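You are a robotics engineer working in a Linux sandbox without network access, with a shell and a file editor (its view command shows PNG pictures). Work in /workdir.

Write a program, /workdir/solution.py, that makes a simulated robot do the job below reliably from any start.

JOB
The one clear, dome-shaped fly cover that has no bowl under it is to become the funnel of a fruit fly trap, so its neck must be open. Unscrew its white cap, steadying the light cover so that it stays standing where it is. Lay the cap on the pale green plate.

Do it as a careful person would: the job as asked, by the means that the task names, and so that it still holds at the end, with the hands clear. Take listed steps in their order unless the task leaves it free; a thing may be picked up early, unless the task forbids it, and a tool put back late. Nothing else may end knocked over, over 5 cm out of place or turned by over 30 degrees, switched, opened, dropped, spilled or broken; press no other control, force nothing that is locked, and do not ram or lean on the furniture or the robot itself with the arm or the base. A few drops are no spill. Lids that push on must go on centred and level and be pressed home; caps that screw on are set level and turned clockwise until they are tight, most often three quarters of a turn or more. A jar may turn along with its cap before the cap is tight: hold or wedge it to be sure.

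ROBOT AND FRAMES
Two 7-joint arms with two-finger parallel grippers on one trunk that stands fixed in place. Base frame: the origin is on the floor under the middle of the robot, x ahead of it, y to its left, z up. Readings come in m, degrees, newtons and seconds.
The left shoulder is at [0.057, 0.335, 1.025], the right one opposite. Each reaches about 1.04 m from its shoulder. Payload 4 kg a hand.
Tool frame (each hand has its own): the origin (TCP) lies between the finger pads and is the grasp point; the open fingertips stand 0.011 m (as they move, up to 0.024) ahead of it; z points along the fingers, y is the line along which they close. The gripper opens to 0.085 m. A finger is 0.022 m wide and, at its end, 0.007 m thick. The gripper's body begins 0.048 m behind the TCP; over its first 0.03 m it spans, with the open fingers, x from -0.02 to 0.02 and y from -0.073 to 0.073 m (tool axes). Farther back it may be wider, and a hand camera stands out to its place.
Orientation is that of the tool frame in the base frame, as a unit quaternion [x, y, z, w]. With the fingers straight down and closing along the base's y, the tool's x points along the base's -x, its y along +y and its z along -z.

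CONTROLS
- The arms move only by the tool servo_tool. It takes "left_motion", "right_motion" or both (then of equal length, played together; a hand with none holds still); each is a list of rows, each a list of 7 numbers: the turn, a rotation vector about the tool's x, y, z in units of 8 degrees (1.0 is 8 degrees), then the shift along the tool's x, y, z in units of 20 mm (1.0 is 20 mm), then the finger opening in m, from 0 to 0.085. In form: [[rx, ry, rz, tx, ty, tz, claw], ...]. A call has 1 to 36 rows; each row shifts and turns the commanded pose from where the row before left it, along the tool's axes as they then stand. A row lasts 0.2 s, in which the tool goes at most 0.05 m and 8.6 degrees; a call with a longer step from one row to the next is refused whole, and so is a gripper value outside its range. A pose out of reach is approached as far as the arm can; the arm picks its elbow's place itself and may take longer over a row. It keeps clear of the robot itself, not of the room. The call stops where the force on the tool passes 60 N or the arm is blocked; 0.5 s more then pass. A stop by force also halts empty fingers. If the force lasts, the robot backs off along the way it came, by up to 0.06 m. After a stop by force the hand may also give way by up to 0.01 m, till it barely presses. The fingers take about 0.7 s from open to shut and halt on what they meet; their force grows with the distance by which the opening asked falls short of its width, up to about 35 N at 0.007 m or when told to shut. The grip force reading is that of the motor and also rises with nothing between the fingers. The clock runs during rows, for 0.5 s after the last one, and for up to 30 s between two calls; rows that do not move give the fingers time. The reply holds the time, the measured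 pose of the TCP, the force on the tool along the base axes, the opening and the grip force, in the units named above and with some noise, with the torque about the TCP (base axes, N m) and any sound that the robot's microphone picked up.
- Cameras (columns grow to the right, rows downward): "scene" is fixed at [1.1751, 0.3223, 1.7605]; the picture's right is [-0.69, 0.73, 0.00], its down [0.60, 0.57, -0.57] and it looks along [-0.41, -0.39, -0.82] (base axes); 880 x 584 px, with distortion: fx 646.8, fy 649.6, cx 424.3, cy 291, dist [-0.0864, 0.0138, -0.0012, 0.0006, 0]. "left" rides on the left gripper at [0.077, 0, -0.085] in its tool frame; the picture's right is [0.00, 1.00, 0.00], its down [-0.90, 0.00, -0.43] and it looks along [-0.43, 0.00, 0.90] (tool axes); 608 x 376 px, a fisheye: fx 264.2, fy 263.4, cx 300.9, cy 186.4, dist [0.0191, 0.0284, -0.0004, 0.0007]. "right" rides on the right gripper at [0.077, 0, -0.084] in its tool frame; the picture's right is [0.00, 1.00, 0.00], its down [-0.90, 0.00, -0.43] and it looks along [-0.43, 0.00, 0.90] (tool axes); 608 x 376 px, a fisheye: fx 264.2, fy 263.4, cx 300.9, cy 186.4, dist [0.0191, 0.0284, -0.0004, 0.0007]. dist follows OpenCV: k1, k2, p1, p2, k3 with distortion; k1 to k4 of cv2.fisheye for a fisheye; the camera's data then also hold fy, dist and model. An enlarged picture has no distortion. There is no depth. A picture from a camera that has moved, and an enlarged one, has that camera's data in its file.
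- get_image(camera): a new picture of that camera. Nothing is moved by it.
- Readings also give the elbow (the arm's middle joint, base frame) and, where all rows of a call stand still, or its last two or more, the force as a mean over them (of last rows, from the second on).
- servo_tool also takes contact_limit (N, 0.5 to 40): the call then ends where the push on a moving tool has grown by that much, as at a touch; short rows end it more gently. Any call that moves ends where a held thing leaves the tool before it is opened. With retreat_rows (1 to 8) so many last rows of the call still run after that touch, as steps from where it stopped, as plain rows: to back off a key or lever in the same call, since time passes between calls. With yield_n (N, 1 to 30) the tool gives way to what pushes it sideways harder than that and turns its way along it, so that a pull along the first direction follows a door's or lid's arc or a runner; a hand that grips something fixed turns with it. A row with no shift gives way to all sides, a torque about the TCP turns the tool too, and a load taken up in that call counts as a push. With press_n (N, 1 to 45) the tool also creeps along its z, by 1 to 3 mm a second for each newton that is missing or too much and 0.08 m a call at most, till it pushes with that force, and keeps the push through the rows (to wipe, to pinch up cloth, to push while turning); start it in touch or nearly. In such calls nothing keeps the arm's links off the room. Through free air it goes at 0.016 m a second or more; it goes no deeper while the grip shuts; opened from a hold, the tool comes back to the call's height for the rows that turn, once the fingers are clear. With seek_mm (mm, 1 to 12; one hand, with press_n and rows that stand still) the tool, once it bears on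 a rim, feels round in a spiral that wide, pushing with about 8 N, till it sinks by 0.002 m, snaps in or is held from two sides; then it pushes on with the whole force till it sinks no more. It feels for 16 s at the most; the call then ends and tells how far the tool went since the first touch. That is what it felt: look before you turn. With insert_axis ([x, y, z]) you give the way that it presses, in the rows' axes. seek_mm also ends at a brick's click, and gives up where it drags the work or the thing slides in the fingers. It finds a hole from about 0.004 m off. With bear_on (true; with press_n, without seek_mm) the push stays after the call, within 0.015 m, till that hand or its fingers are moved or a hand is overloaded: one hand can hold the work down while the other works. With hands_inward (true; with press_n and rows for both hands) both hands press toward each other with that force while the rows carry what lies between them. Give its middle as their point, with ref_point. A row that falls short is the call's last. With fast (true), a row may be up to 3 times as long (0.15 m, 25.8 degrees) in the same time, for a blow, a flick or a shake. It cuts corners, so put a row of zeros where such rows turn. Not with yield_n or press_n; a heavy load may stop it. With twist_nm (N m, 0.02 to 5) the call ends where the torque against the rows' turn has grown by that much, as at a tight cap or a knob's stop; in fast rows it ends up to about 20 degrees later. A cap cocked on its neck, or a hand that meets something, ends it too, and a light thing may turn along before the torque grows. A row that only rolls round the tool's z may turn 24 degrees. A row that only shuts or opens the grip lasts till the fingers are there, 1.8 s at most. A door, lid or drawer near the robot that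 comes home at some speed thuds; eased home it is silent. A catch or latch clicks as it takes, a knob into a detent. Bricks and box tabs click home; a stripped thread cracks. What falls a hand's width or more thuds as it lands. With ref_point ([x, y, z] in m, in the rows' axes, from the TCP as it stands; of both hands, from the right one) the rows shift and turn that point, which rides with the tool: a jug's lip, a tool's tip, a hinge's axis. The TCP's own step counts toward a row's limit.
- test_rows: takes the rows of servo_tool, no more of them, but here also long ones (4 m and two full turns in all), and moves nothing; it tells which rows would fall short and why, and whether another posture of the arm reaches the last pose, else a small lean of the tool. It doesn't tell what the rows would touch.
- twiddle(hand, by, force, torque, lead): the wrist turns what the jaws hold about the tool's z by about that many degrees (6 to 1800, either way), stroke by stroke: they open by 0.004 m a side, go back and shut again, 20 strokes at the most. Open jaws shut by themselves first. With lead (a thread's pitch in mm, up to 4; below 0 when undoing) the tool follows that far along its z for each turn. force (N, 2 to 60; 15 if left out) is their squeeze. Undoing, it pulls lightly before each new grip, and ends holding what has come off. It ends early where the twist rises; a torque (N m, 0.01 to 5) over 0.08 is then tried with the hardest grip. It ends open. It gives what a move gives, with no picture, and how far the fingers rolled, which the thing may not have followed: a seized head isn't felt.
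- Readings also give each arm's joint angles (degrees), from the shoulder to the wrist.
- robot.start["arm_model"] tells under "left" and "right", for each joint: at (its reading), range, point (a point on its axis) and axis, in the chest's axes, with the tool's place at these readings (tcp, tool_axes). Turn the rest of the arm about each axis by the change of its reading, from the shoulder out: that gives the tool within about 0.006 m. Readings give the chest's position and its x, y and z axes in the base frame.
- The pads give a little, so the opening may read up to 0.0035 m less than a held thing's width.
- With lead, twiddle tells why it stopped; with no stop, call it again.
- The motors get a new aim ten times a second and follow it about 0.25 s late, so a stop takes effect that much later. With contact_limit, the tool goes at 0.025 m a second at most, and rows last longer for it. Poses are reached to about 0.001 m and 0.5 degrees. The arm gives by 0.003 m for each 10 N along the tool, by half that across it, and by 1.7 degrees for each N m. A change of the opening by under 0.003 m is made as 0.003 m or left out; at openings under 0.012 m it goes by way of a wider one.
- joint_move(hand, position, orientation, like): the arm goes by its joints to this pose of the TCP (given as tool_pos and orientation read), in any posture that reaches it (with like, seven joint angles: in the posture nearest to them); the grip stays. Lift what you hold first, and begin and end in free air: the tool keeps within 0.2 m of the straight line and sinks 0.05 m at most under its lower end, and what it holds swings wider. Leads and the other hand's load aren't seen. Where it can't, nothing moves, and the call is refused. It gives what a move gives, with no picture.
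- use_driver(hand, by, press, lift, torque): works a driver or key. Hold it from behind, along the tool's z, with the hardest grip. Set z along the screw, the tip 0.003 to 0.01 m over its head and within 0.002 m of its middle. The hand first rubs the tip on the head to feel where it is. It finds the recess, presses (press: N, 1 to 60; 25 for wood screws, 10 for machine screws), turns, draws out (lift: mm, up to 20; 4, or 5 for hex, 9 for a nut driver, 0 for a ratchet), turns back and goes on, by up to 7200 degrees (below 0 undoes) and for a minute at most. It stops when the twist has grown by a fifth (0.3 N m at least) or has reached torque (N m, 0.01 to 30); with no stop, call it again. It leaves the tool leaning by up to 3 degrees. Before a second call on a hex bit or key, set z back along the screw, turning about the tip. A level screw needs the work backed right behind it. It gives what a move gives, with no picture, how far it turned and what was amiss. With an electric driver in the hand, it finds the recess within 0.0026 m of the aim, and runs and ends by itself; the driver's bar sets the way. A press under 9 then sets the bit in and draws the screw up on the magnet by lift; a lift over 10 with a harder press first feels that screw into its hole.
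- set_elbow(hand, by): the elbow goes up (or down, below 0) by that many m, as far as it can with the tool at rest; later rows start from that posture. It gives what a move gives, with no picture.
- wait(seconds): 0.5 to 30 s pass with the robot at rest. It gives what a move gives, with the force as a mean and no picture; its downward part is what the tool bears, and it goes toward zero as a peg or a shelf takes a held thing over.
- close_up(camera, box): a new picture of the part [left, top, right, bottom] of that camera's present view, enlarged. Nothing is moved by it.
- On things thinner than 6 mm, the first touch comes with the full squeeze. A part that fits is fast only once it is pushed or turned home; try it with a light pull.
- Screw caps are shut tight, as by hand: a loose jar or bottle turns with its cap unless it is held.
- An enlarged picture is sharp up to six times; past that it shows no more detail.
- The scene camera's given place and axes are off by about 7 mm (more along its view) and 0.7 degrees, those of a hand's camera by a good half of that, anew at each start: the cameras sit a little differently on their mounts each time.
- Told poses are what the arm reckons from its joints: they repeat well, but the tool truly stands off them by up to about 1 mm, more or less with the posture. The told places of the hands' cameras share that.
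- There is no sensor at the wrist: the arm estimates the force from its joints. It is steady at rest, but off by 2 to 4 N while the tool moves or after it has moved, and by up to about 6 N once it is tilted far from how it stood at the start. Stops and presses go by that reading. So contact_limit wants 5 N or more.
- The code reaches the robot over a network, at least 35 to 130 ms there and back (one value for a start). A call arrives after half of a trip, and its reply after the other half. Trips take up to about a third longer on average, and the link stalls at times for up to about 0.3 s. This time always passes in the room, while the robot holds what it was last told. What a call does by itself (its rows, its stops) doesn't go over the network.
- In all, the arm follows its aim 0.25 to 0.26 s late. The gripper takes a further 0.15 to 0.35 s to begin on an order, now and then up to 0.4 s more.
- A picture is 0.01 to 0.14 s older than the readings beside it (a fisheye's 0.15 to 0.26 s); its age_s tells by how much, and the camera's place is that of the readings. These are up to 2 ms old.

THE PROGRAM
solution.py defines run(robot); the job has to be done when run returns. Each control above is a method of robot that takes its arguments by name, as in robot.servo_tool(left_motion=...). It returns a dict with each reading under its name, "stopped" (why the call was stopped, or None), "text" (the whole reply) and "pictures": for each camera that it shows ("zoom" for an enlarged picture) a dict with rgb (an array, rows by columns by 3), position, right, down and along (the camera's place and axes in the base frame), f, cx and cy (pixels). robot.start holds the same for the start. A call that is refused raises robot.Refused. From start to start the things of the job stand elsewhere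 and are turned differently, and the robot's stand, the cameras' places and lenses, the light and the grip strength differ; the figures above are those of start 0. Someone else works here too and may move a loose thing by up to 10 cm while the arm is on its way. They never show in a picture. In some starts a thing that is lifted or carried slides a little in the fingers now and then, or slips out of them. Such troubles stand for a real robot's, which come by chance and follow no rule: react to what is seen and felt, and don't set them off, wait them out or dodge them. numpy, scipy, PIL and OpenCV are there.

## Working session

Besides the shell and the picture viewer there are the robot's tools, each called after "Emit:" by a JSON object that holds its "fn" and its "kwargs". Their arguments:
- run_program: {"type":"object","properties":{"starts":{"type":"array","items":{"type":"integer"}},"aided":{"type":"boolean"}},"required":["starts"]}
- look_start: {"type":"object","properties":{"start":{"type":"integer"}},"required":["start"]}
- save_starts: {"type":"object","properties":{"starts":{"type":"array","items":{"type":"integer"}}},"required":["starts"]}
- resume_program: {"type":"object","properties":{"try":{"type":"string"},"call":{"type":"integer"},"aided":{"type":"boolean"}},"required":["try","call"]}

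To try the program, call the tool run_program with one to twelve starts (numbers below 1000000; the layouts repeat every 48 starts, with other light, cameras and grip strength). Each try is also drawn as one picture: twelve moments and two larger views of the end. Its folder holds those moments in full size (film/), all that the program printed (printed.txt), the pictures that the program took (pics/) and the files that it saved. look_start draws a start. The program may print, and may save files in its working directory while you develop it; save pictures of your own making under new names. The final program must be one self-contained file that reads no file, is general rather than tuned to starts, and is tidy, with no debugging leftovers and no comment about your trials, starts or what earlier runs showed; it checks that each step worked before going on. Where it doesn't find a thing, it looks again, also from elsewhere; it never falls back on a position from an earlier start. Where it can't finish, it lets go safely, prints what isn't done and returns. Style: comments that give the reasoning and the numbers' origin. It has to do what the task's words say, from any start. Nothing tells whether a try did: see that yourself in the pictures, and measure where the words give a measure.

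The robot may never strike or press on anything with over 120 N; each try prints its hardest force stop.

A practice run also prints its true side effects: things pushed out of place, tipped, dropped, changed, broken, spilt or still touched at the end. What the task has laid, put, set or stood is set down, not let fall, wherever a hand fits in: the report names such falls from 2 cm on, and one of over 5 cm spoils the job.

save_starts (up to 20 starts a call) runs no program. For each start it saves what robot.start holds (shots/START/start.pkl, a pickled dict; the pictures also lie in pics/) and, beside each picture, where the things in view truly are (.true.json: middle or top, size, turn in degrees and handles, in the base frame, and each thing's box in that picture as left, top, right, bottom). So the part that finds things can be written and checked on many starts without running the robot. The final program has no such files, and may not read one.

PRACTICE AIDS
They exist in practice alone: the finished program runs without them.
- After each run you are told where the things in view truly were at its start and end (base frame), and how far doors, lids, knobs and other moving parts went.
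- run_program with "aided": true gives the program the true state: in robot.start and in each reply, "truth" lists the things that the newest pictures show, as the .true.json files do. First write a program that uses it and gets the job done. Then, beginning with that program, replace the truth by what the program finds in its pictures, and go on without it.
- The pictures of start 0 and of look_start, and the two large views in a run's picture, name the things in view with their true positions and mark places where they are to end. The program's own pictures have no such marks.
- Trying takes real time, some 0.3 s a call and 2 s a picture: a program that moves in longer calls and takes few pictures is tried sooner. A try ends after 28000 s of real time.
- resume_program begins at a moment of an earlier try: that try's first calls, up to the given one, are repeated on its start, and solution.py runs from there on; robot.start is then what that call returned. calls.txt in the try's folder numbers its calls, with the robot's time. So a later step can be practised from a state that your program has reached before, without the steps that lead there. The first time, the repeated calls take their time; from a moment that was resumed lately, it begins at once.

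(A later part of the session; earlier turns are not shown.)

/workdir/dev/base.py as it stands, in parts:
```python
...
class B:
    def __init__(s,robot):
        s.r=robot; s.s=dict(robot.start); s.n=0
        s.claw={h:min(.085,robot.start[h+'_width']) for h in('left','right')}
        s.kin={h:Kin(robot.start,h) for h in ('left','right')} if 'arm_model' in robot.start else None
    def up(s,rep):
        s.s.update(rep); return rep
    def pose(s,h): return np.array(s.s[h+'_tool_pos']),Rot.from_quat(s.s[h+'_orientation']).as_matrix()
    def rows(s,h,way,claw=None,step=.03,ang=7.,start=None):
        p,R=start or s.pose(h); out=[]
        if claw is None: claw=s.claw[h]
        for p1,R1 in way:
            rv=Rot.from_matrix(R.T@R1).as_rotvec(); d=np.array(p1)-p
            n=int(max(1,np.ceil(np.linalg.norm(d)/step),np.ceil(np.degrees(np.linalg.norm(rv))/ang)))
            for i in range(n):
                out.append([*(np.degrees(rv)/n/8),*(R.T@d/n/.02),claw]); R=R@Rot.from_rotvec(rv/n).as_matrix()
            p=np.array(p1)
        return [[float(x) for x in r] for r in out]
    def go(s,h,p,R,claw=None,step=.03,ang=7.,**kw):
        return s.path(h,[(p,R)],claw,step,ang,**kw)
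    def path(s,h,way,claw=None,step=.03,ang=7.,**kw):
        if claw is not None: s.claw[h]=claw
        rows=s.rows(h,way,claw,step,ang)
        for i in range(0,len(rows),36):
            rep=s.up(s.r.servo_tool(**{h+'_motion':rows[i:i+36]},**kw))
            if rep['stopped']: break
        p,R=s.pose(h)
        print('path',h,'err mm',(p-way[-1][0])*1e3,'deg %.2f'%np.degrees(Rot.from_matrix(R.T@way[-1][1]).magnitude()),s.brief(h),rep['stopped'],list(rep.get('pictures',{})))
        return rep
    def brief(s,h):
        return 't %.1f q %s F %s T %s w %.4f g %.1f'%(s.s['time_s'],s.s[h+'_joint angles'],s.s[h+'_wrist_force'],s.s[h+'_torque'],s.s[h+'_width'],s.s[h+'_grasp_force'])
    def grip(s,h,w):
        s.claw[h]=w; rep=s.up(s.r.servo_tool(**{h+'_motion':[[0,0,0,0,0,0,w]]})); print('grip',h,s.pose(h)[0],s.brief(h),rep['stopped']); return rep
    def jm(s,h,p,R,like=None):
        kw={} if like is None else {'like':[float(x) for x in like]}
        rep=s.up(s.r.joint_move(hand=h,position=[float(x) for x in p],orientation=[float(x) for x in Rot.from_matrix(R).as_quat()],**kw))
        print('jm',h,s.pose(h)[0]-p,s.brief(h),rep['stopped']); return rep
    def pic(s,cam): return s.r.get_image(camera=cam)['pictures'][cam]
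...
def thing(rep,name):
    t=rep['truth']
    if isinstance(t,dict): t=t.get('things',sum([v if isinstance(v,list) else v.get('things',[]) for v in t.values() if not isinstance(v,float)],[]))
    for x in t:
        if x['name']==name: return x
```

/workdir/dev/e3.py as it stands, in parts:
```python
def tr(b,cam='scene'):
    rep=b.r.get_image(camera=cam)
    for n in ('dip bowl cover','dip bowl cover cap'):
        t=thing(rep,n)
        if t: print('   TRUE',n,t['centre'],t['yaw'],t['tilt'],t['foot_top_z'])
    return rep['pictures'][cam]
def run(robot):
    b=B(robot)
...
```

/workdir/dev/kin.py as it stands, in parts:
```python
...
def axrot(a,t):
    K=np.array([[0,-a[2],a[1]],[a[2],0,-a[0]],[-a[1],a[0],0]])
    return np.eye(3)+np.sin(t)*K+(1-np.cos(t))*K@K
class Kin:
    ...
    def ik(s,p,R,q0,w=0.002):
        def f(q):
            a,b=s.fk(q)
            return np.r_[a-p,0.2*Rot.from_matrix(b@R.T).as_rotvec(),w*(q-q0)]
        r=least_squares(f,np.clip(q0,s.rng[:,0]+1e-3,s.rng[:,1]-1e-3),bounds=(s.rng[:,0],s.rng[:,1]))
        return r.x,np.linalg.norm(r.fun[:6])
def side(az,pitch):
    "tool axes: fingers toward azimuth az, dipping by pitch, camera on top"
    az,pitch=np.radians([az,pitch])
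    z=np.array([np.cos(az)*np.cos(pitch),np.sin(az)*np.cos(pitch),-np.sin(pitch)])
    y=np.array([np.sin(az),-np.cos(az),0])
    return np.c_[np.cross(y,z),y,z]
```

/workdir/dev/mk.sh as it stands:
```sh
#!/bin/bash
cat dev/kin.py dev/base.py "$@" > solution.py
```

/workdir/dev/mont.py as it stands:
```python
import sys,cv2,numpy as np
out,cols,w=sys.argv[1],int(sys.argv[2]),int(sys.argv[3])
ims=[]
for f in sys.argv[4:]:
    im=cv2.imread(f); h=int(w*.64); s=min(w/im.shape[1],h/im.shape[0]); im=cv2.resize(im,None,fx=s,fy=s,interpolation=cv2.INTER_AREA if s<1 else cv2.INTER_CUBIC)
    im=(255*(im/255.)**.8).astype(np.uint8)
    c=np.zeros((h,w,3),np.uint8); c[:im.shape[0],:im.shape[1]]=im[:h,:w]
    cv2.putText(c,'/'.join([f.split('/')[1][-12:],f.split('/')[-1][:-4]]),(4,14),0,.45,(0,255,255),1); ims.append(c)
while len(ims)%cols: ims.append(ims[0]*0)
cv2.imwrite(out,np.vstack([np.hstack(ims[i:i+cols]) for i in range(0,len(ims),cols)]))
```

```bash
cd /workdir; cat runs/006*/printed.txt | cut -c1-210 | head -90
```

```text
[  2.2983  55.6635   2.7247 101.3215  52.9907 -56.1901 -20.9385] 5.052031956192792e-05
grip left [0.4851 0.2453 1.0428] t 1.7 q [-15.0, 22.0, -38.2, 84.8, 13.7, 78.0, 155.9] F [0.1, -0.2, 0.1] T [0.06, -0.02, -0.03] w 0.0000 g 17.7 None
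jm left [ 0.0004  0.     -0.0003] t 11.6 q [-10.6, 41.5, -9.5, 107.9, 64.0, -46.8, -26.1] F [0.1, -4.4, 0.7] T [0.03, 0.14, 0.29] w 0.0000 g 17.7 None
path left err mm [-0.2815 -0.5916  0.1549] deg 0.38 t 13.1 q [-4.9, 55.4, -8.1, 101.2, 54.3, -49.8, -15.7] F [1.3, -3.7, 1.2] T [0.12, 0.04, 0.27] w 0.0000 g 18.1 None []
[1.3, -3.8, 1.4]
time_s: 16.7
left_tool_pos: [0.7389, 0.1199, 0.8578]
left_orientation: [0.752, -0.312, 0.538, 0.22]
left_wrist_force: [1.1, -2.0, 9.7]
left_mean force: [0.79, -2.41, 8.12]
left_still pressing with: 15
left_torque: [-0.12, 0.08, 0.16]
left_width: 0.0
left_grasp_force: 16.4
left_joint angles: [-4.8, 58.1, -8.0, 100.6, 53.1, -51.7, -13.2]
left_elbow: [0.415, 0.3649, 1.2482]
right_tool_pos: [0.5163, -0.1685, 1.0304]
right_orientation: [0.0, 1.0, 0.0, 0.001]
right_wrist_force: [-1.8, 1.3, -0.4]
right_mean force: [-1.76, 1.33, -0.47]
right_torque: [-0.23, -0.26, -0.11]
right_width: 0.0853
right_grasp_force: 0.1
right_joint angles: [-6.0, 31.0, -43.6, 76.3, 21.1, 80.8, 143.3]
right_elbow: [0.271, -0.359, 1.3879]
left joints allow a turn about the tool's z of: [300.0, -350.0]
chest position: [-0.0002, 0.0002, 1.0247]
chest axes: [[1.0, 0.0, 0.0002], [0.0, 1.0, 0.0], [-0.0002, 0.0, 1.0]] [0.7376 0.1207 0.8665]
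   TRUE dip bowl cover [0.793, 0.068, 0.82] -75.0 2 [0.742, 0.897]
   TRUE dip bowl cover cap [0.795, 0.067, 0.888] -75.0 2 [0.878, 0.897]
[  1.1162  63.5008 -42.9076  70.0278  34.1379   7.4706  10.0864] 9.11187087359603e-05
jm right [-0.0001 -0.0001  0.0003] t 24.2 q [50.7, 39.2, 24.8, 91.5, -34.9, -1.7, 15.5] F [-1.3, 1.0, -0.7] T [0.15, -0.14, 0.02] w 0.0853 g 0.0 None
path right err mm [ 0.5 -1.2 -0.3] deg 0.11 t 26.1 q [42.5, 54.6, 18.5, 75.9, -33.9, -2.5, 14.4] F [-1.8, -1.1, 0.5] T [0.03, -0.23, -0.2] w 0.0655 g 1.0 None []
   TRUE dip bowl cover [0.802, 0.068, 0.816] -72.0 2 [0.739, 0.892]
   TRUE dip bowl cover cap [0.804, 0.067, 0.884] -72.0 2 [0.875, 0.893]
grip right [0.7922 0.0661 0.9037] t 27.6 q [42.2, 54.2, 18.5, 75.8, -33.5, -2.6, 14.6] F [1.1, -5.5, 6.2] T [0.02, -0.18, -0.18] w 0.0500 g 24.8 None
path right err mm [ 4.  -4.1  8.9] deg 1.90 t 28.3 q [41.4, 53.9, 17.0, 76.3, -32.6, -4.0, 15.3] F [1.8, -6.6, 12.3] T [-0.32, -0.59, -0.96] w 0.0500 g 25.2 None []
     L [0.7361 0.1239 0.8465] t 28.3 q [-5.1, 59.5, -7.7, 100.9, 52.5, -52.9, -11.7] F [-9.4, 4.2, 16.9] T [0.09, 0.12, 0.13] w 0.0000 g 18.4
path right err mm [ 5.1 -3.3  8.8] deg 1.47 t 29.1 q [36.5, 53.3, 10.1, 76.4, -28.9, -5.2, 17.6] F [7.1, -8.0, 17.7] T [-0.44, -0.96, -1.12] w 0.0500 g 24.5 None []
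     L [0.7361 0.1239 0.8465] t 29.1 q [-5.1, 59.4, -7.8, 100.9, 52.6, -52.8, -11.8] F [-8.0, 3.8, 14.9] T [0.13, 0.21, 0.02] w 0.0000 g 18.2
path right err mm [ 7.5 -5.7  9.3] deg 0.71 t 30.3 q [32.1, 52.9, 4.5, 76.1, -25.1, -4.8, 19.3] F [0.6, 0.1, -0.6] T [0.04, -0.32, -0.5] w 0.0500 g 24.6 stopped in row 1 (right hand): the arm was blocked; the c
     L [0.7367 0.123  0.8428] t 30.3 q [-5.0, 59.7, -7.8, 100.6, 52.6, -52.5, -11.9] F [-3.6, 1.2, 9.2] T [0.06, 0.09, 0.1] w 0.0000 g 18.8
path right err mm [ 6.8 -4.6  9.9] deg 1.70 t 31.1 q [30.3, 52.9, 1.6, 76.7, -23.2, -6.2, 20.4] F [6.7, -2.4, 4.8] T [-0.03, -0.52, -0.6] w 0.0500 g 24.7 None []
     L [0.7362 0.1228 0.8425] t 31.1 q [-5.0, 59.8, -7.8, 100.7, 52.5, -52.8, -11.7] F [-6.7, 1.7, 12.9] T [0.07, 0.23, 0.2] w 0.0000 g 18.2
path right err mm [ 5.7 -3.7 10.4] deg 1.32 t 31.8 q [27.5, 52.9, -2.2, 76.4, -20.2, -5.5, 21.9] F [11.4, -4.8, 11.8] T [-0.05, -0.86, -0.7] w 0.0500 g 25.1 None []
     L [0.7355 0.1235 0.8422] t 31.8 q [-5.1, 59.8, -7.8, 100.8, 52.6, -52.9, -11.7] F [-10.0, 2.7, 13.1] T [-0.01, 0.06, 0.3] w 0.0000 g 17.9
path right err mm [ 8.3 -5.7 10.2] deg 1.38 t 33.0 q [23.7, 53.3, -7.1, 76.2, -17.0, -5.7, 23.5] F [0.5, 0.1, -1.1] T [-0.05, -0.31, -0.58] w 0.0495 g 24.9 stopped in row 1 (right hand): the arm was blocked; th
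     L [0.7366 0.1221 0.8412] t 33.0 q [-4.9, 59.9, -7.8, 100.5, 52.6, -52.6, -11.8] F [-4.2, -0.4, 8.9] T [0.12, 0.09, 0.2] w 0.0000 g 18.0
path right err mm [ 7.1 -4.4 11.1] deg 1.95 t 33.8 q [21.8, 53.5, -9.8, 76.3, -14.9, -5.8, 24.6] F [6.6, -1.9, 5.8] T [-0.31, -0.57, -0.84] w 0.0495 g 24.5 None []
     L [0.7355 0.1222 0.8403] t 33.8 q [-5.0, 60.0, -7.8, 100.6, 52.5, -52.8, -11.7] F [-6.2, 2.1, 9.1] T [-0.08, 0.03, 0.01] w 0.0000 g 18.2
path right err mm [ 6.9 -3.4 11.6] deg 1.36 t 34.5 q [18.6, 54.2, -14.1, 75.3, -12.1, -4.1, 26.1] F [12.5, -4.4, 13.8] T [-0.44, -1.0, -0.8] w 0.0495 g 24.2 None []
     L [0.7348 0.1224 0.8404] t 34.5 q [-5.0, 60.0, -7.8, 100.8, 52.6, -52.8, -11.7] F [-9.2, 2.8, 10.1] T [-0.11, 0.05, 0.04] w 0.0000 g 18.2
path right err mm [ 8.7 -4.7 11.3] deg 1.91 t 35.8 q [15.3, 55.1, -18.6, 75.3, -9.4, -4.5, 27.7] F [1.4, -0.4, -2.0] T [0.06, -0.39, -0.55] w 0.0495 g 24.7 stopped in row 1 (right hand): the arm was blocked; th
     L [0.7364 0.1219 0.8404] t 35.8 q [-4.9, 60.0, -7.8, 100.5, 52.6, -52.7, -11.8] F [-4.4, -0.7, 8.6] T [-0.09, 0.02, 0.11] w 0.0000 g 18.3
path right err mm [ 7.7 -3.7 12.1] deg 1.94 t 36.5 q [13.2, 55.7, -21.6, 74.7, -7.1, -3.2, 29.2] F [7.0, -1.8, 5.5] T [0.2, -0.74, -0.78] w 0.0495 g 25.1 None []
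     L [0.7348 0.1216 0.8404] t 36.5 q [-4.9, 60.0, -7.8, 100.7, 52.6, -52.8, -11.6] F [-7.6, 0.8, 10.0] T [-0.04, 0.04, 0.09] w 0.0000 g 18.1
path right err mm [ 17.4 -16.9  16.8] deg 3.05 t 39.9 q [-1.6, 77.9, -60.0, 36.1, 7.7, 50.5, 69.8] F [0.1, -1.4, 0.5] T [-0.02, -0.14, -0.37] w 0.0385 g 10.0 stopped in row 9 (right hand): the arm was blocked; 
     L [0.7356 0.1226 0.8392] t 39.9 q [-5.0, 60.1, -7.8, 100.6, 52.5, -52.7, -11.7] F [-4.5, 0.1, 7.2] T [-0.02, -0.01, 0.04] w 0.0000 g 17.9
grip right [0.8058 0.0541 0.9131] t 41.6 q [-1.7, 78.0, -60.0, 36.0, 7.6, 50.5, 70.1] F [-3.1, 0.4, 0.3] T [-0.06, -0.15, -0.11] w 0.0625 g 0.1 None
   TRUE dip bowl cover [0.826, 0.095, 0.823] -48.0 0 [0.75, 0.897]
   TRUE dip bowl cover cap [0.826, 0.095, 0.892] -48.0 0 [0.883, 0.9]
path right err mm [-4.4  2.9 -2.2] deg 0.95 t 45.4 q [43.1, 54.4, 18.9, 76.0, -30.2, -1.6, 10.7] F [-2.1, 1.1, -0.6] T [0.05, -0.29, -0.22] w 0.0625 g 0.1 None []
grip right [0.7836 0.0737 0.8946] t 47.3 q [42.6, 54.4, 18.1, 76.5, -30.0, -2.7, 10.8] F [-2.2, 0.9, -0.3] T [0.13, -0.23, -0.21] w 0.0355 g 0.0 None
path right err mm [-1.   0.8  0. ] deg 0.33 t 50.2 q [-0.1, 79.3, -61.3, 35.4, 10.0, 52.5, 69.1] F [-4.4, 0.7, 0.2] T [0.09, -0.28, -0.24] w 0.0355 g 0.0 None []
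     L [0.7374 0.12   0.8359] t 50.2 q [-4.6, 60.4, -7.8, 100.1, 52.4, -52.1, -11.8] F [1.6, -2.5, 1.6] T [-0.05, 0.05, 0.18] w 0.0000 g 18.5
grip right [0.7873 0.072  0.8978] t 51.4 q [-0.1, 79.1, -61.1, 35.8, 9.9, 52.1, 68.7] F [-3.8, 1.4, -0.4] T [0.08, -0.25, -0.21] w 0.0625 g 0.0 None
   TRUE dip bowl cover [0.828, 0.113, 0.823] -45.0 0 [0.75, 0.897]
   TRUE dip bowl cover cap [0.828, 0.113, 0.892] -45.0 0 [0.883, 0.9]
path right err mm [ 0.2 -0.1  0.1] deg 0.40 t 54.6 q [42.4, 54.5, 18.3, 76.2, -29.0, -2.9, 9.6] F [-2.9, 1.1, -1.8] T [0.12, -0.47, -0.25] w 0.0625 g 0.2 None []
grip right [0.7885 0.0703 0.8961] t 55.7 q [42.5, 54.6, 18.4, 76.2, -29.0, -3.0, 9.6] F [-2.6, 0.7, -1.2] T [0.26, -0.39, -0.11] w 0.0355 g 0.1 None
path right err mm [-0.5  0.6  0.4] deg 0.33 t 58.7 q [-0.4, 79.7, -62.8, 35.6, 11.4, 52.3, 68.7] F [-3.3, 0.5, -0.7] T [0.14, -0.31, -0.03] w 0.0355 g 0.0 None []
     L [0.7374 0.1201 0.8359] t 58.7 q [-4.7, 60.4, -7.8, 100.1, 52.4, -52.1, -11.8] F [1.6, -3.5, 1.3] T [0.03, 0.12, 0.26] w 0.0000 g 17.5
grip right [0.7875 0.0711 0.8977] t 59.8 q [-0.3, 79.7, -62.8, 35.4, 11.4, 52.6, 68.8] F [-3.4, 0.7, -1.1] T [0.22, -0.29, -0.17] w 0.0625 g 0.1 None
   TRUE dip bowl cover [0.828, 0.113, 0.823] -45.0 0 [0.75, 0.897]
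   TRUE dip bowl cover cap [0.828, 0.113, 0.892] -45.0 0 [0.883, 0.9]
path right err mm [ 0.7 -0.1  0.3] deg 0.31 t 63.0 q [43.1, 54.7, 19.3, 76.1, -26.9, -2.8, 6.8] F [-1.8, 0.3, -1.3] T [0.22, -0.19, -0.15] w 0.0625 g 0.0 None []
grip right [0.7888 0.0712 0.8967] t 64.2 q [43.5, 54.8, 20.0, 75.7, -27.1, -1.9, 6.7] F [-2.8, -0.1, -1.1] T [0.2, -0.22, -0.13] w 0.0355 g 0.0 None
path right err mm [-0.1  0.2 -0.1] deg 0.43 t 67.1 q [-1.1, 80.5, -65.8, 36.4, 14.8, 51.7, 67.7] F [-3.8, 0.3, -0.3] T [0.11, -0.28, -0.16] w 0.0355 g 0.1 None []
     L [0.7374 0.12   0.8359] t 67.1 q [-4.7, 60.4, -7.9, 100.1, 52.4, -52.1, -11.8] F [2.1, -3.0, 1.9] T [0.04, 0.19, 0.13] w 0.0000 g 18.4
grip right [0.7879 0.0714 0.897 ] t 68.5 q [-1.0, 80.5, -65.8, 36.4, 14.8, 51.7, 67.7] F [-4.2, 0.1, -0.3] T [0.1, -0.31, -0.2] w 0.0625 g 0.1 None
   TRUE dip bowl cover [0.828, 0.113, 0.823] -45.0 0 [0.75, 0.897]
   TRUE dip bowl cover cap [0.828, 0.113, 0.892] -45.0 0 [0.883, 0.9]
path right err mm [-0.3 -0.1  0.7] deg 0.37 t 71.6 q [43.7, 54.7, 20.3, 76.1, -22.7, -2.3, 2.1] F [-2.0, 1.6, -1.2] T [0.33, -0.4, -0.24] w 0.0625 g 0.0 None []
grip right [0.788  0.0706 0.8966] t 72.8 q [44.0, 54.9, 21.0, 75.6, -22.9, -1.4, 2.1] F [-2.2, 1.1, -0.7] T [0.25, -0.27, -0.2] w 0.0355 g 0.1 None
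path right err mm [0.1 0.2 0.6] deg 0.10 t 75.9 q [-1.0, 81.1, -68.4, 35.9, 18.3, 52.3, 66.3] F [-3.8, 1.9, -0.4] T [0.0, -0.24, -0.33] w 0.0355 g 0.1 None []
     L [0.7374 0.1201 0.8359] t 75.9 q [-4.7, 60.4, -7.9, 100.1, 52.4, -52.1, -11.8] F [2.4, -3.3, 1.5] T [-0.01, 0.13, 0.09] w 0.0000 g 17.9
grip right [0.7882 0.0709 0.8976] t 77.2 q [-1.1, 81.1, -68.4, 35.9, 18.3, 52.3, 66.3] F [-3.9, 1.8, -0.4] T [0.0, -0.25, -0.34] w 0.0625 g 0.0 None
   TRUE dip bowl cover [0.828, 0.113, 0.823] -45.0 0 [0.75, 0.897]
   TRUE dip bowl cover cap [0.828, 0.113, 0.892] -45.0 0 [0.883, 0.9]
path right err mm [-0.8  0.5  0. ] deg 0.50 t 80.4 q [43.2, 54.6, 19.4, 76.5, -20.2, -3.1, 0.1] F [-1.8, 0.3, -1.7] T [0.26, -0.29, -0.21] w 0.0625 g 0.0 None []
```

```bash
cd /workdir; P=runs/006_start34/pics; ls $P | grep png | head -8; python3 dev/mont.py dev/v.jpg 2 750 $(ls $P/*.png | sed -n 4,7p)
```

```text
000_left.png
000_right.png
000_scene.png
008_scene.png
012_right.png
029_right.png
035_right.png
042_right.png
```

View /workdir/dev/v.jpg

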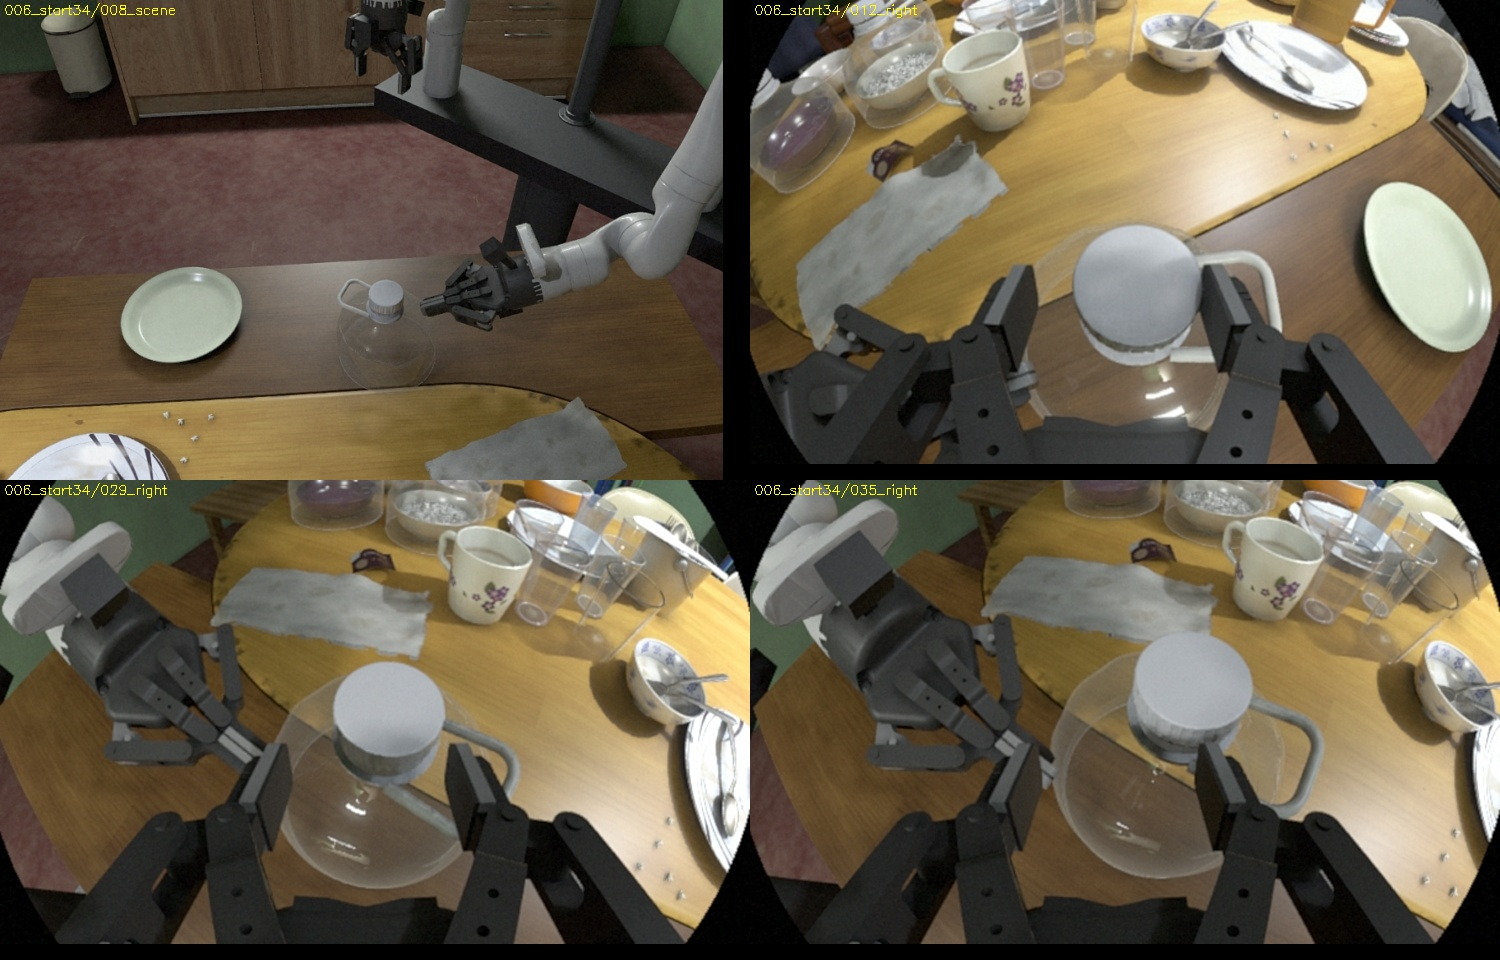

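```bash
cd /workdir; python3 - <<'E'
s=open('dev/base.py').read()
s=s.replace("s.r=robot; s.s=dict(robot.start); s.n=0","s.r=robot; s.s=dict(robot.start); s.n=0; s.cmd={h:s.pose(h) for h in ('left','right')}")
s=s.replace("p,R=start or s.pose(h); out=[]","p,R=start or s.cmd[h]; out=[]")
s=s.replace("""        p,R=s.pose(h)
        print('path',h,'err mm',(p-way[-1][0])*1e3,'deg %.2f'%np.degrees(Rot.from_matrix(R.T@way[-1][1]).magnitude()),s.brief(h),rep['stopped'],list(rep.get('pictures',{})))
""","""        p,R=s.pose(h); s.cmd[h]=(p,R) if rep['stopped'] else (np.array(way[-1][0],float),way[-1][1])
        print('go',h[0],'mm',np.round((p-way[-1][0])*1e3,1),'deg',np.round(np.degrees(Rot.from_matrix(R@way[-1][1].T).as_rotvec()),1),s.brief(h),rep['stopped'] or '')
""")
s=s.replace("print('jm',h,s.pose(h)[0]-p,s.brief(h),rep['stopped']); return rep","s.cmd[h]=(np.array(p,float),R); print('jm',h,s.s[h+'_joint angles'],rep['stopped'] or ''); return rep")
s=s.replace("""'t %.1f q %s F %s T %s w %.4f g %.1f'%(s.s['time_s'],s.s[h+'_joint angles'],""","""'t %.0f F %s T %s w %.4f g %.0f'%(s.s['time_s'],""")
s+='''
def tr(b,cam='scene'):
    rep=b.r.get_image(camera=cam)
    print('   TRUE',*[(n[-3:],t['centre'],t['yaw'],t['tilt']) for n in ('dip bowl cover','dip bowl cover cap') for t in [thing(rep,n)] if t])
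    return rep['pictures'][cam]
def roll(R,a): return R@axrot(np.array([0,0,1.]),np.radians(a))
'''
open('dev/base.py','w').write(s)
E
cat > dev/e4.py <<'E'
def run(robot):
    b=B(robot)
    c=np.array(thing(robot.start,'dip bowl cover')['centre']); c[2]=.900
    R=roll(side(85,0),-90); p=np.array([.69,.035,.875])
    q,e=b.kin['right'].ik(p,R,np.radians([0,70,-50,90,60,-50,0])); print(np.degrees(q),e,R)
    b.grip('right',.022)
    b.jm('right',p-R[:,2]*.1+[0,0,.06],R,np.degrees(q))
    b.path('right',[(p-R[:,2]*.06,R),(p,R)],step=.015)
    tr(b,'right')
    b.grip('right',0)
    tr(b)
    b.path('left',[(c+[0,0,.08],side(100,90)),(c,side(100,90))],.062)
    b.grip('left',.03)
    for a in (102,104,106,108,110,113,116,120,130,150):
        b.go('left',c,side(a,90)); print('     R',b.pose('right')[0],b.brief('right'))
    tr(b,'left')
    for k in range(6):
        rep=b.up(robot.twiddle(hand='left',by=-90,force=30,lead=-3)); print([l for l in rep['text'].split('\n') if not l.startswith(('left_','right_','chest'))],b.pose('left')[0],b.brief('left'))
        tr(b,'left')
E
dev/mk.sh dev/e4.py
```

```text
(no output)
```

Emit:
{"fn": "run_program", "kwargs": {"starts": [38], "aided": true}}

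```text
start 38: the program ran to its end; ended at 43 s after 31 calls; force stops 0; side effects: cover dip is still touched; picture: runs/007_start38/film.png
truly, at the start (base frame, m): dip bowl cover middle [0.658, 0.1, 0.823], turned -41.0 degrees; green side plate middle [1.023, -0.258, 0.761], turned -143.0 degrees; dip bowl cover cap middle [0.658, 0.1, 0.892], turned -41.0 degrees
truly, at the end (base frame, m): dip bowl cover middle [0.654, 0.103, 0.832], turned -41.0 degrees; green side plate middle [1.023, -0.258, 0.761], turned -143.0 degrees; dip bowl cover cap middle [0.66, 0.099, 0.899], turned -41.0 degrees; dish rag middle [0.851, 0.377, 0.753], its own corners [[0.707, 0.382, 0.754], [0.94, 0.265, 0.754], [0.992, 0.369, 0.755], [0.763, 0.487, 0.753]], 99% lying open; rice crumb middle [1.088, -0.017, 0.753], turned 165.0 degrees
 23.5] t 25 F [-1.1, -0.1, 2.1] T [0.07, -0.16, 0.1] w 0.0304 g 0 
     R [0.6903 0.0348 0.8766] t 25 F [2.4, -1.2, -1.4] T [0.69, -0.3, 0.24] w 0.0072 g 40
go l mm [-74.4  33.7 117.9] deg [-0.  -0.  23.6] t 26 F [-0.6, -0.8, 1.2] T [0.13, -0.13, 0.08] w 0.0304 g 0 
     R [0.6904 0.0349 0.8766] t 26 F [2.7, -0.9, -1.8] T [0.68, -0.29, 0.24] w 0.0072 g 40
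go l mm [-74.3  33.3 117.4] deg [ 0.1 -0.  23.8] t 27 F [-0.3, -0.1, 1.2] T [-0.08, -0.08, 0.02] w 0.0304 g 0 
     R [0.6903 0.0349 0.8766] t 27 F [2.4, -1.1, -1.4] T [0.69, -0.27, 0.23] w 0.0072 g 40
go l mm [-74.8  32.9 117.5] deg [-0.1 -0.2 23.8] t 28 F [-0.4, -0.1, 0.7] T [0.12, -0.13, 0.03] w 0.0304 g 0 
     R [0.6903 0.0349 0.8766] t 28 F [2.4, -1.2, -1.3] T [0.67, -0.27, 0.25] w 0.0072 g 39
   TRUE ('ver', [0.654, 0.103, 0.831], -41.0, 6) ('cap', [0.66, 0.099, 0.899], -41.0, 6)
['time_s: 31.1', 'fingers rolled: 0.0', 'strokes: 0', 'stopped: the jaws are shut, and hold nothing'] [0.5831 0.1331 1.0178] t 31 F [-0.3, -0.9, 0.3] T [0.22, -0.11, 0.06] w 0.0000 g 29
   TRUE ('ver', [0.654, 0.103, 0.831], -41.0, 6) ('cap', [0.66, 0.099, 0.899], -41.0, 6)
['time_s: 33.4', 'fingers rolled: 0.0', 'strokes: 0', 'stopped: the jaws are shut, and hold nothing'] [0.5831 0.1331 1.0178] t 33 F [-0.3, -1.0, 0.2] T [0.23, -0.13, 0.05] w 0.0000 g 29
   TRUE ('ver', [0.654, 0.103, 0.831], -41.0, 6) ('cap', [0.66, 0.099, 0.899], -41.0, 6)
['time_s: 35.7', 'fingers rolled: 0.0', 'strokes: 0', 'stopped: the jaws are shut, and hold nothing'] [0.5831 0.1331 1.0178] t 36 F [-0.3, -1.0, 0.2] T [0.24, -0.12, 0.05] w 0.0000 g 29
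   TRUE ('ver', [0.654, 0.103, 0.831], -41.0, 6) ('cap', [0.66, 0.099, 0.899], -41.0, 6)
['time_s: 37.9', 'fingers rolled: 0.0', 'strokes: 0', 'stopped: the jaws are shut, and hold nothing'] [0.5831 0.1331 1.0178] t 38 F [-0.3, -1.0, 0.2] T [0.23, -0.13, 0.05] w 0.0000 g 29
   TRUE ('ver', [0.654, 0.103, 0.832], -41.0, 6) ('cap', [0.66, 0.099, 0.899], -41.0, 6)
['time_s: 40.1', 'fingers rolled: 0.0', 'strokes: 0', 'stopped: the jaws are shut, and hold nothing'] [0.5831 0.1331 1.0178] t 40 F [-0.3, -1.1, 0.2] T [0.25, -0.13, 0.05] w 0.0000 g 29
   TRUE ('ver', [0.654, 0.103, 0.832], -41.0, 6) ('cap', [0.66, 0.099, 0.899], -41.0, 6)
['time_s: 42.4', 'fingers rolled: 0.0', 'strokes: 0', 'stopped: the jaws are shut, and hold nothing'] [0.5831 0.1331 1.0178] t 42 F [-0.3, -1.0, 0.2] T [0.25, -0.12, 0.06] w 0.0000 g 29
   TRUE ('ver', [0.654, 0.103, 0.832], -41.0, 6) ('cap', [0.66, 0.099, 0.899], -41.0, 6)
```

```bash
cd /workdir; cat runs/007*/printed.txt | cut -c1-250 | head -36
```

```text
[ -6.1255  80.072  -25.2907  63.8711 102.6828 -68.127   51.2435] 2.7290661791197365e-05 [[-0.9962  0.      0.0872]
 [ 0.0872 -0.      0.9962]
 [ 0.      1.      0.    ]]
grip right [ 0.4521 -0.082   1.1224] t 2 F [0.0, 0.3, 0.1] T [-0.04, 0.01, -0.01] w 0.0220 g 0 None
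jm right [-14.6, 71.6, -21.6, 70.1, 105.4, -76.0, 47.9] 
go r mm [0.1 0.1 0.3] deg [-0.1  0.   0.1] t 13 F [1.7, -1.4, -3.8] T [0.63, -0.24, 0.16] w 0.0220 g 0 
   TRUE ('ver', [0.658, 0.1, 0.823], -41.0, 0) ('cap', [0.658, 0.1, 0.892], -41.0, 0)
grip right [0.6904 0.0348 0.8766] t 15 F [2.3, -1.2, -1.9] T [0.7, -0.29, 0.18] w 0.0072 g 40 None
   TRUE ('ver', [0.654, 0.103, 0.831], -41.0, 6) ('cap', [0.66, 0.099, 0.899], -41.0, 6)
go l mm [-74.5  32.8 117.2] deg [ 0.1  0.1 23.5] t 18 F [-1.0, 0.6, 1.3] T [-0.14, -0.12, 0.08] w 0.0624 g 0 
grip left [0.5833 0.1331 1.0178] t 20 F [-0.5, 0.3, 0.4] T [-0.08, -0.1, 0.0] w 0.0304 g 0 None
go l mm [-75.   33.1 117.6] deg [ 0.1 -0.1 23.5] t 20 F [0.7, 0.6, 1.0] T [-0.13, 0.17, 0.11] w 0.0304 g 0 
     R [0.6904 0.0348 0.8766] t 20 F [2.4, -1.2, -1.8] T [0.69, -0.33, 0.19] w 0.0072 g 39
go l mm [-75.   33.1 117.8] deg [ 0.1 -0.1 23.8] t 21 F [0.1, 0.1, 1.2] T [0.04, -0.1, 0.07] w 0.0304 g 0 
     R [0.6904 0.0348 0.8766] t 21 F [2.4, -1.2, -1.8] T [0.71, -0.34, 0.18] w 0.0072 g 39
go l mm [-74.3  33.8 117.3] deg [ 0.1  0.1 23.6] t 22 F [0.0, 0.6, 0.6] T [-0.06, -0.02, 0.02] w 0.0304 g 0 
     R [0.6904 0.0348 0.8766] t 22 F [2.4, -1.4, -1.8] T [0.66, -0.3, 0.22] w 0.0072 g 40
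go l mm [-74.8  33.9 117.8] deg [ 0.1 -0.1 23.6] t 23 F [1.0, 0.0, 0.4] T [0.0, 0.11, 0.0] w 0.0304 g 0 
     R [0.6904 0.0348 0.8766] t 23 F [2.5, -1.3, -1.7] T [0.68, -0.31, 0.24] w 0.0072 g 40
go l mm [-74.9  33.6 117.1] deg [ 0.1  0.1 23.7] t 24 F [0.6, 0.7, 0.1] T [-0.01, -0.05, -0.07] w 0.0304 g 0 
     R [0.6904 0.0348 0.8766] t 24 F [2.4, -1.3, -1.6] T [0.68, -0.3, 0.24] w 0.0072 g 39
go l mm [-75.2  33.4 117.5] deg [ 0.1 -0.1 23.7] t 24 F [0.5, 0.1, 0.8] T [0.06, 0.08, 0.03] w 0.0304 g 0 
     R [0.6903 0.0348 0.8766] t 24 F [2.5, -1.3, -1.6] T [0.68, -0.29, 0.25] w 0.0072 g 40
go l mm [-75.4  33.4 117.3] deg [ 0.1  0.1 23.5] t 25 F [-1.1, -0.1, 2.1] T [0.07, -0.16, 0.1] w 0.0304 g 0 
     R [0.6903 0.0348 0.8766] t 25 F [2.4, -1.2, -1.4] T [0.69, -0.3, 0.24] w 0.0072 g 40
go l mm [-74.4  33.7 117.9] deg [-0.  -0.  23.6] t 26 F [-0.6, -0.8, 1.2] T [0.13, -0.13, 0.08] w 0.0304 g 0 
     R [0.6904 0.0349 0.8766] t 26 F [2.7, -0.9, -1.8] T [0.68, -0.29, 0.24] w 0.0072 g 40
go l mm [-74.3  33.3 117.4] deg [ 0.1 -0.  23.8] t 27 F [-0.3, -0.1, 1.2] T [-0.08, -0.08, 0.02] w 0.0304 g 0 
     R [0.6903 0.0349 0.8766] t 27 F [2.4, -1.1, -1.4] T [0.69, -0.27, 0.23] w 0.0072 g 40
go l mm [-74.8  32.9 117.5] deg [-0.1 -0.2 23.8] t 28 F [-0.4, -0.1, 0.7] T [0.12, -0.13, 0.03] w 0.0304 g 0 
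     R [0.6903 0.0349 0.8766] t 28 F [2.4, -1.2, -1.3] T [0.67, -0.27, 0.25] w 0.0072 g 39
   TRUE ('ver', [0.654, 0.103, 0.831], -41.0, 6) ('cap', [0.66, 0.099, 0.899], -41.0, 6)
['time_s: 31.1', 'fingers rolled: 0.0', 'strokes: 0', 'stopped: the jaws are shut, and hold nothing'] [0.5831 0.1331 1.0178] t 31 F [-0.3, -0.9, 0.3] T [0.22, -0.11, 0.06] w 0.0000 g 29
   TRUE ('ver', [0.654, 0.103, 0.831], -41.0, 6) ('cap', [0.66, 0.099, 0.899], -41.0, 6)
['time_s: 33.4', 'fingers rolled: 0.0', 'strokes: 0', 'stopped: the jaws are shut, and hold nothing'] [0.5831 0.1331 1.0178] t 33 F [-0.3, -1.0, 0.2] T [0.23, -0.13, 0.05] w 0.0000 g 29
   TRUE ('ver', [0.654, 0.103, 0.831], -41.0, 6) ('cap', [0.66, 0.099, 0.899], -41.0, 6)
```

```bash
cd /workdir; python3 - <<'E'
s=open('dev/base.py').read()
s=s.replace("        s.s.update(rep); return rep","""        s.s.update(rep)
        x=[l for l in rep['text'].split('\\n') if not l.startswith(('left_','right_','chest','time_s','left joints','right joints','stopped'))]
        if x: print('   NOTE',x)
        return rep""")
open('dev/base.py','w').write(s)
E
cat runs/007*/calls.txt | head -8
cat > dev/e4.py <<'E'
def run(robot):
    b=B(robot)
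    c=np.array([.658,.1,.9])
    R=axrot(np.array([np.cos(np.radians(49)),np.sin(np.radians(49)),0]),np.radians(-7))@roll(side(85,0),-90); p=np.array([.69,.035,.875])
    q,e=b.kin['right'].ik(p,R,np.radians([0,70,-50,90,60,-50,0])); print(np.degrees(q),e)
    b.grip('right',.022)
    b.jm('right',p-R[:,2]*.1+[0,0,.06],R,np.degrees(q))
    b.path('right',[(p-R[:,2]*.06,R),(p,R)],step=.015)
    b.grip('right',0)
    tr(b)
    rep=b.path('left',[(c+[0,0,.05],side(100,90))],.062); print(rep['text'])
    rep=b.path('left',[(c,side(100,90))],.062)
    tr(b)
E
dev/mk.sh dev/e4.py
```

```text
1 1.5 s servo_tool
2 10.9 s joint_move
3 13.3 s servo_tool
4 13.4 s get_image
5 14.8 s servo_tool
6 14.9 s get_image
7 18.1 s servo_tool
8 19.5 s servo_tool
```

Emit:
{"fn": "run_program", "kwargs": {"starts": [38], "aided": true}}

```text
start 38: the program ran to its end; ended at 19 s after 8 calls; force stops 0; side effects: cover dip is still touched; picture: runs/008_start38/film.png
truly, at the start (base frame, m): dip bowl cover middle [0.658, 0.1, 0.823], turned -41.0 degrees; green side plate middle [1.023, -0.258, 0.761], turned -143.0 degrees; dip bowl cover cap middle [0.658, 0.1, 0.892], turned -41.0 degrees
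truly, at the end (base frame, m): dip bowl cover middle [0.659, 0.1, 0.824], turned -41.0 degrees; green side plate middle [1.023, -0.258, 0.761], turned -143.0 degrees; dip bowl cover cap middle [0.659, 0.1, 0.892], turned -41.0 degrees; dish rag middle [0.851, 0.377, 0.753], its own corners [[0.707, 0.382, 0.754], [0.94, 0.265, 0.754], [0.992, 0.369, 0.755], [0.763, 0.487, 0.753]], 99% lying open; rice crumb middle [1.088, -0.017, 0.753], turned 165.0 degrees
[ -5.9966  77.3046 -24.7743  65.6146 104.3114 -64.9003  55.0558] 2.620266690773969e-05
grip right [ 0.4521 -0.082   1.1224] t 2 F [0.0, 0.2, 0.1] T [-0.04, 0.01, -0.01] w 0.0220 g 0 None
jm right [-14.6, 68.3, -21.4, 71.6, 107.1, -73.2, 51.5] 
go r mm [-0.6  0.6 -0.3] deg [ 0.1 -0.2 -0. ] t 13 F [2.6, -2.0, -4.4] T [0.75, -0.19, 0.29] w 0.0220 g 0 
grip right [0.6896 0.0352 0.876 ] t 14 F [1.6, -2.2, -1.8] T [0.78, -0.24, 0.14] w 0.0072 g 39 None
   TRUE ('ver', [0.659, 0.1, 0.824], -41.0, 0) ('cap', [0.659, 0.1, 0.892], -41.0, 0)
   NOTE ['left hand out of reach, approached as far as the arm can: row 9 (row 9: joint 6, 7 at its end (1 is at the shoulder); short by 0.01 m and 2.0 degrees)']
go l mm [-71.   31.   43.8] deg [-0.3 -0.2 22.4] t 18 F [-0.3, 0.6, 0.6] T [-0.13, -0.02, 0.09] w 0.0624 g 0 
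time_s: 17.8
left_tool_pos: [0.587, 0.131, 0.9938]
left_orientation: [0.482, 0.876, -0.001, 0.003]
left_wrist_force: [-0.3, 0.6, 0.6]
left_torque: [-0.13, -0.02, 0.09]
left_width: 0.0624
left_grasp_force: 0.1
left_joint angles: [-4.7, 73.0, -112.5, 62.3, 84.4, 117.1, 175.3]
left_elbow: [0.4582, 0.3769, 1.1531]
left hand out of reach, approached as far as the arm can: row 9 (row 9: joint 6, 7 at its end (1 is at the shoulder); short by 0.01 m and 2.0 degrees)
right_tool_pos: [0.6896, 0.0352, 0.876]
right_orientation: [-0.004, 0.731, 0.679, 0.067]
right_wrist_force: [1.8, -2.4, -1.5]
right_torque: [0.76, -0.3, 0.12]
right_width: 0.0068
right_grasp_force: 39.9
right_joint angles: [-5.6, 77.1, -23.9, 65.8, 103.2, -65.5, 55.7]
right_elbow: [0.4671, -0.3759, 1.121]
left joints allow a turn about the tool's z of: [0.0, -360.0]
chest position: [-0.0003, 0.0, 1.0247]
chest axes: [[1.0, 0.0, 0.0001], [0.0, 1.0, 0.0], [-0.0001, 0.0, 1.0]]
go l mm [-70.6  31.   44. ] deg [-0.1 -0.3 22.4] t 19 F [-0.5, -0.7, 0.9] T [0.08, -0.08, 0.0] w 0.0624 g 0 
   TRUE ('ver', [0.659, 0.1, 0.824], -41.0, 0) ('cap', [0.659, 0.1, 0.892], -41.0, 0)
```

```bash
cd /workdir; cat runs/008*/calls.txt | head -6
cat > dev/e4.py <<'E'
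def run(robot):
    b=B(robot)
    c=np.array([.6585,.1,.9]); b.claw['right']=0
    b.path('left',[(c+[0,0,.05],side(170,90))],.062)
    b.path('left',[(c,side(170,90))],.062)
    b.grip('left',.03)
    for a in (2,4,6,8,10,13,16,20,30,50):
        b.go('left',c,side(170+a,90)); print('     R',b.pose('right')[0],b.brief('right'))
    tr(b,'left')
    for k in range(6):
        rep=b.up(robot.twiddle(hand='left',by=-90,force=30,lead=-3)); print(rep['stopped'],b.pose('left')[0],b.brief('left'))
        tr(b,'left')
E
dev/mk.sh dev/e4.py
```

```text
1 1.5 s servo_tool
2 10.6 s joint_move
3 13.0 s servo_tool
4 14.5 s servo_tool
5 14.6 s get_image
6 17.8 s servo_tool
```

Emit:
{"fn": "resume_program", "kwargs": {"try": "008_start38", "call": 5, "aided": true}}

```text
start 38: the program ran to its end; ended at 116 s after 26 calls; force stops 0; side effects: cover dip is still touched; picture: runs/009_start38/film.png
truly, at the start (base frame, m): dip bowl cover middle [0.658, 0.1, 0.823], turned -41.0 degrees; green side plate middle [1.023, -0.258, 0.761], turned -143.0 degrees; dip bowl cover cap middle [0.658, 0.1, 0.892], turned -41.0 degrees
truly, at the end (base frame, m): dip bowl cover middle [0.657, 0.099, 0.824], turned -40.0 degrees; green side plate middle [1.023, -0.258, 0.761], turned -143.0 degrees; dip bowl cover cap middle [0.657, 0.1, 0.895], turned -171.0 degrees; dish rag middle [0.851, 0.377, 0.753], its own corners [[0.707, 0.382, 0.754], [0.94, 0.265, 0.754], [0.992, 0.369, 0.755], [0.763, 0.487, 0.753]], 99% lying open; rice crumb middle [1.088, -0.017, 0.753], turned 165.0 degrees
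0348 0.8759] t 24 F [4.0, -2.5, -1.2] T [0.65, -0.15, 0.34] w 0.0068 g 40
go l mm [-0.3 -1.1  0.4] deg [ 0.1  0.3 -1.1] t 25 F [-2.4, 2.3, 3.2] T [-0.16, 0.06, -0.27] w 0.0497 g 40 
     R [0.6907 0.0348 0.8759] t 25 F [4.0, -2.5, -1.2] T [0.66, -0.15, 0.31] w 0.0068 g 40
go l mm [-0.2 -1.   0.4] deg [ 0.1  0.3 -0.7] t 26 F [-3.0, 1.5, 2.7] T [-0.11, 0.06, -0.26] w 0.0497 g 40 
     R [0.6907 0.0349 0.8759] t 26 F [3.9, -2.4, -1.1] T [0.67, -0.16, 0.27] w 0.0068 g 40
go l mm [ 0.  -0.8  0.5] deg [ 0.1  0.4 -0.6] t 26 F [-3.8, -0.2, 2.2] T [-0.13, -0.12, -0.28] w 0.0497 g 40 
     R [0.6907 0.035  0.8759] t 26 F [3.8, -2.1, -1.1] T [0.66, -0.16, 0.17] w 0.0068 g 40
go l mm [-0.1 -0.4  0.7] deg [ 0.1  0.2 -0.1] t 27 F [-3.7, -0.2, 2.4] T [-0.05, -0.25, -0.05] w 0.0497 g 40 
     R [0.6905 0.0352 0.8759] t 27 F [3.4, -1.8, -1.4] T [0.65, -0.22, 0.01] w 0.0068 g 39
go l mm [-0.3 -0.4  0.9] deg [-0.   0.1 -0. ] t 29 F [0.8, -0.2, 3.5] T [0.02, 0.18, -0.07] w 0.0497 g 40 
     R [0.6903 0.0353 0.8759] t 29 F [3.4, -2.2, -1.0] T [0.65, -0.07, 0.13] w 0.0068 g 40
   TRUE ('ver', [0.658, 0.099, 0.823], -40.0, 0) ('cap', [0.658, 0.099, 0.892], 9.0, 0)
   NOTE ['fingers rolled: -90.0', 'strokes: 2']
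None [0.6581 0.0996 0.9018] t 37 F [1.4, -0.3, 0.0] T [0.07, 0.31, -0.14] w 0.0732 g 0
   TRUE ('ver', [0.658, 0.099, 0.823], -40.0, 0) ('cap', [0.658, 0.099, 0.893], 99.0, 0)
   NOTE ['fingers rolled: -90.0', 'strokes: 2']
None [0.6579 0.0999 0.9022] t 45 F [0.8, 0.4, 1.0] T [0.07, 0.12, 0.07] w 0.0732 g 0
   TRUE ('ver', [0.657, 0.099, 0.824], -40.0, 0) ('cap', [0.657, 0.099, 0.894], -171.0, 0)
   NOTE ['fingers rolled: -90.0', 'strokes: 2']
None [0.6578 0.0996 0.9032] t 53 F [0.6, -1.1, 1.2] T [0.13, 0.09, 0.02] w 0.0732 g 0
   TRUE ('ver', [0.657, 0.099, 0.824], -40.0, 0) ('cap', [0.658, 0.099, 0.895], -81.0, 0)
   NOTE ['fingers rolled: -90.0', 'strokes: 2']
None [0.6578 0.0999 0.9042] t 76 F [-0.1, 0.4, -0.3] T [-0.01, -0.03, -0.05] w 0.0728 g 0
   TRUE ('ver', [0.657, 0.099, 0.824], -40.0, 0) ('cap', [0.657, 0.1, 0.895], 9.0, 0)
   NOTE ['fingers rolled: -90.0', 'strokes: 2']
None [0.6574 0.0994 0.905 ] t 92 F [0.6, 0.0, 1.9] T [0.04, 0.13, -0.03] w 0.0732 g 0
   TRUE ('ver', [0.657, 0.099, 0.824], -40.0, 0) ('cap', [0.657, 0.1, 0.895], 99.0, 0)
   NOTE ['fingers rolled: -90.0', 'strokes: 2']
None [0.6576 0.0988 0.9059] t 115 F [0.1, 0.4, 0.3] T [0.01, 0.0, -0.04] w 0.0728 g 0
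   TRUE ('ver', [0.657, 0.099, 0.824], -40.0, 0) ('cap', [0.657, 0.1, 0.895], -171.0, 0)
```

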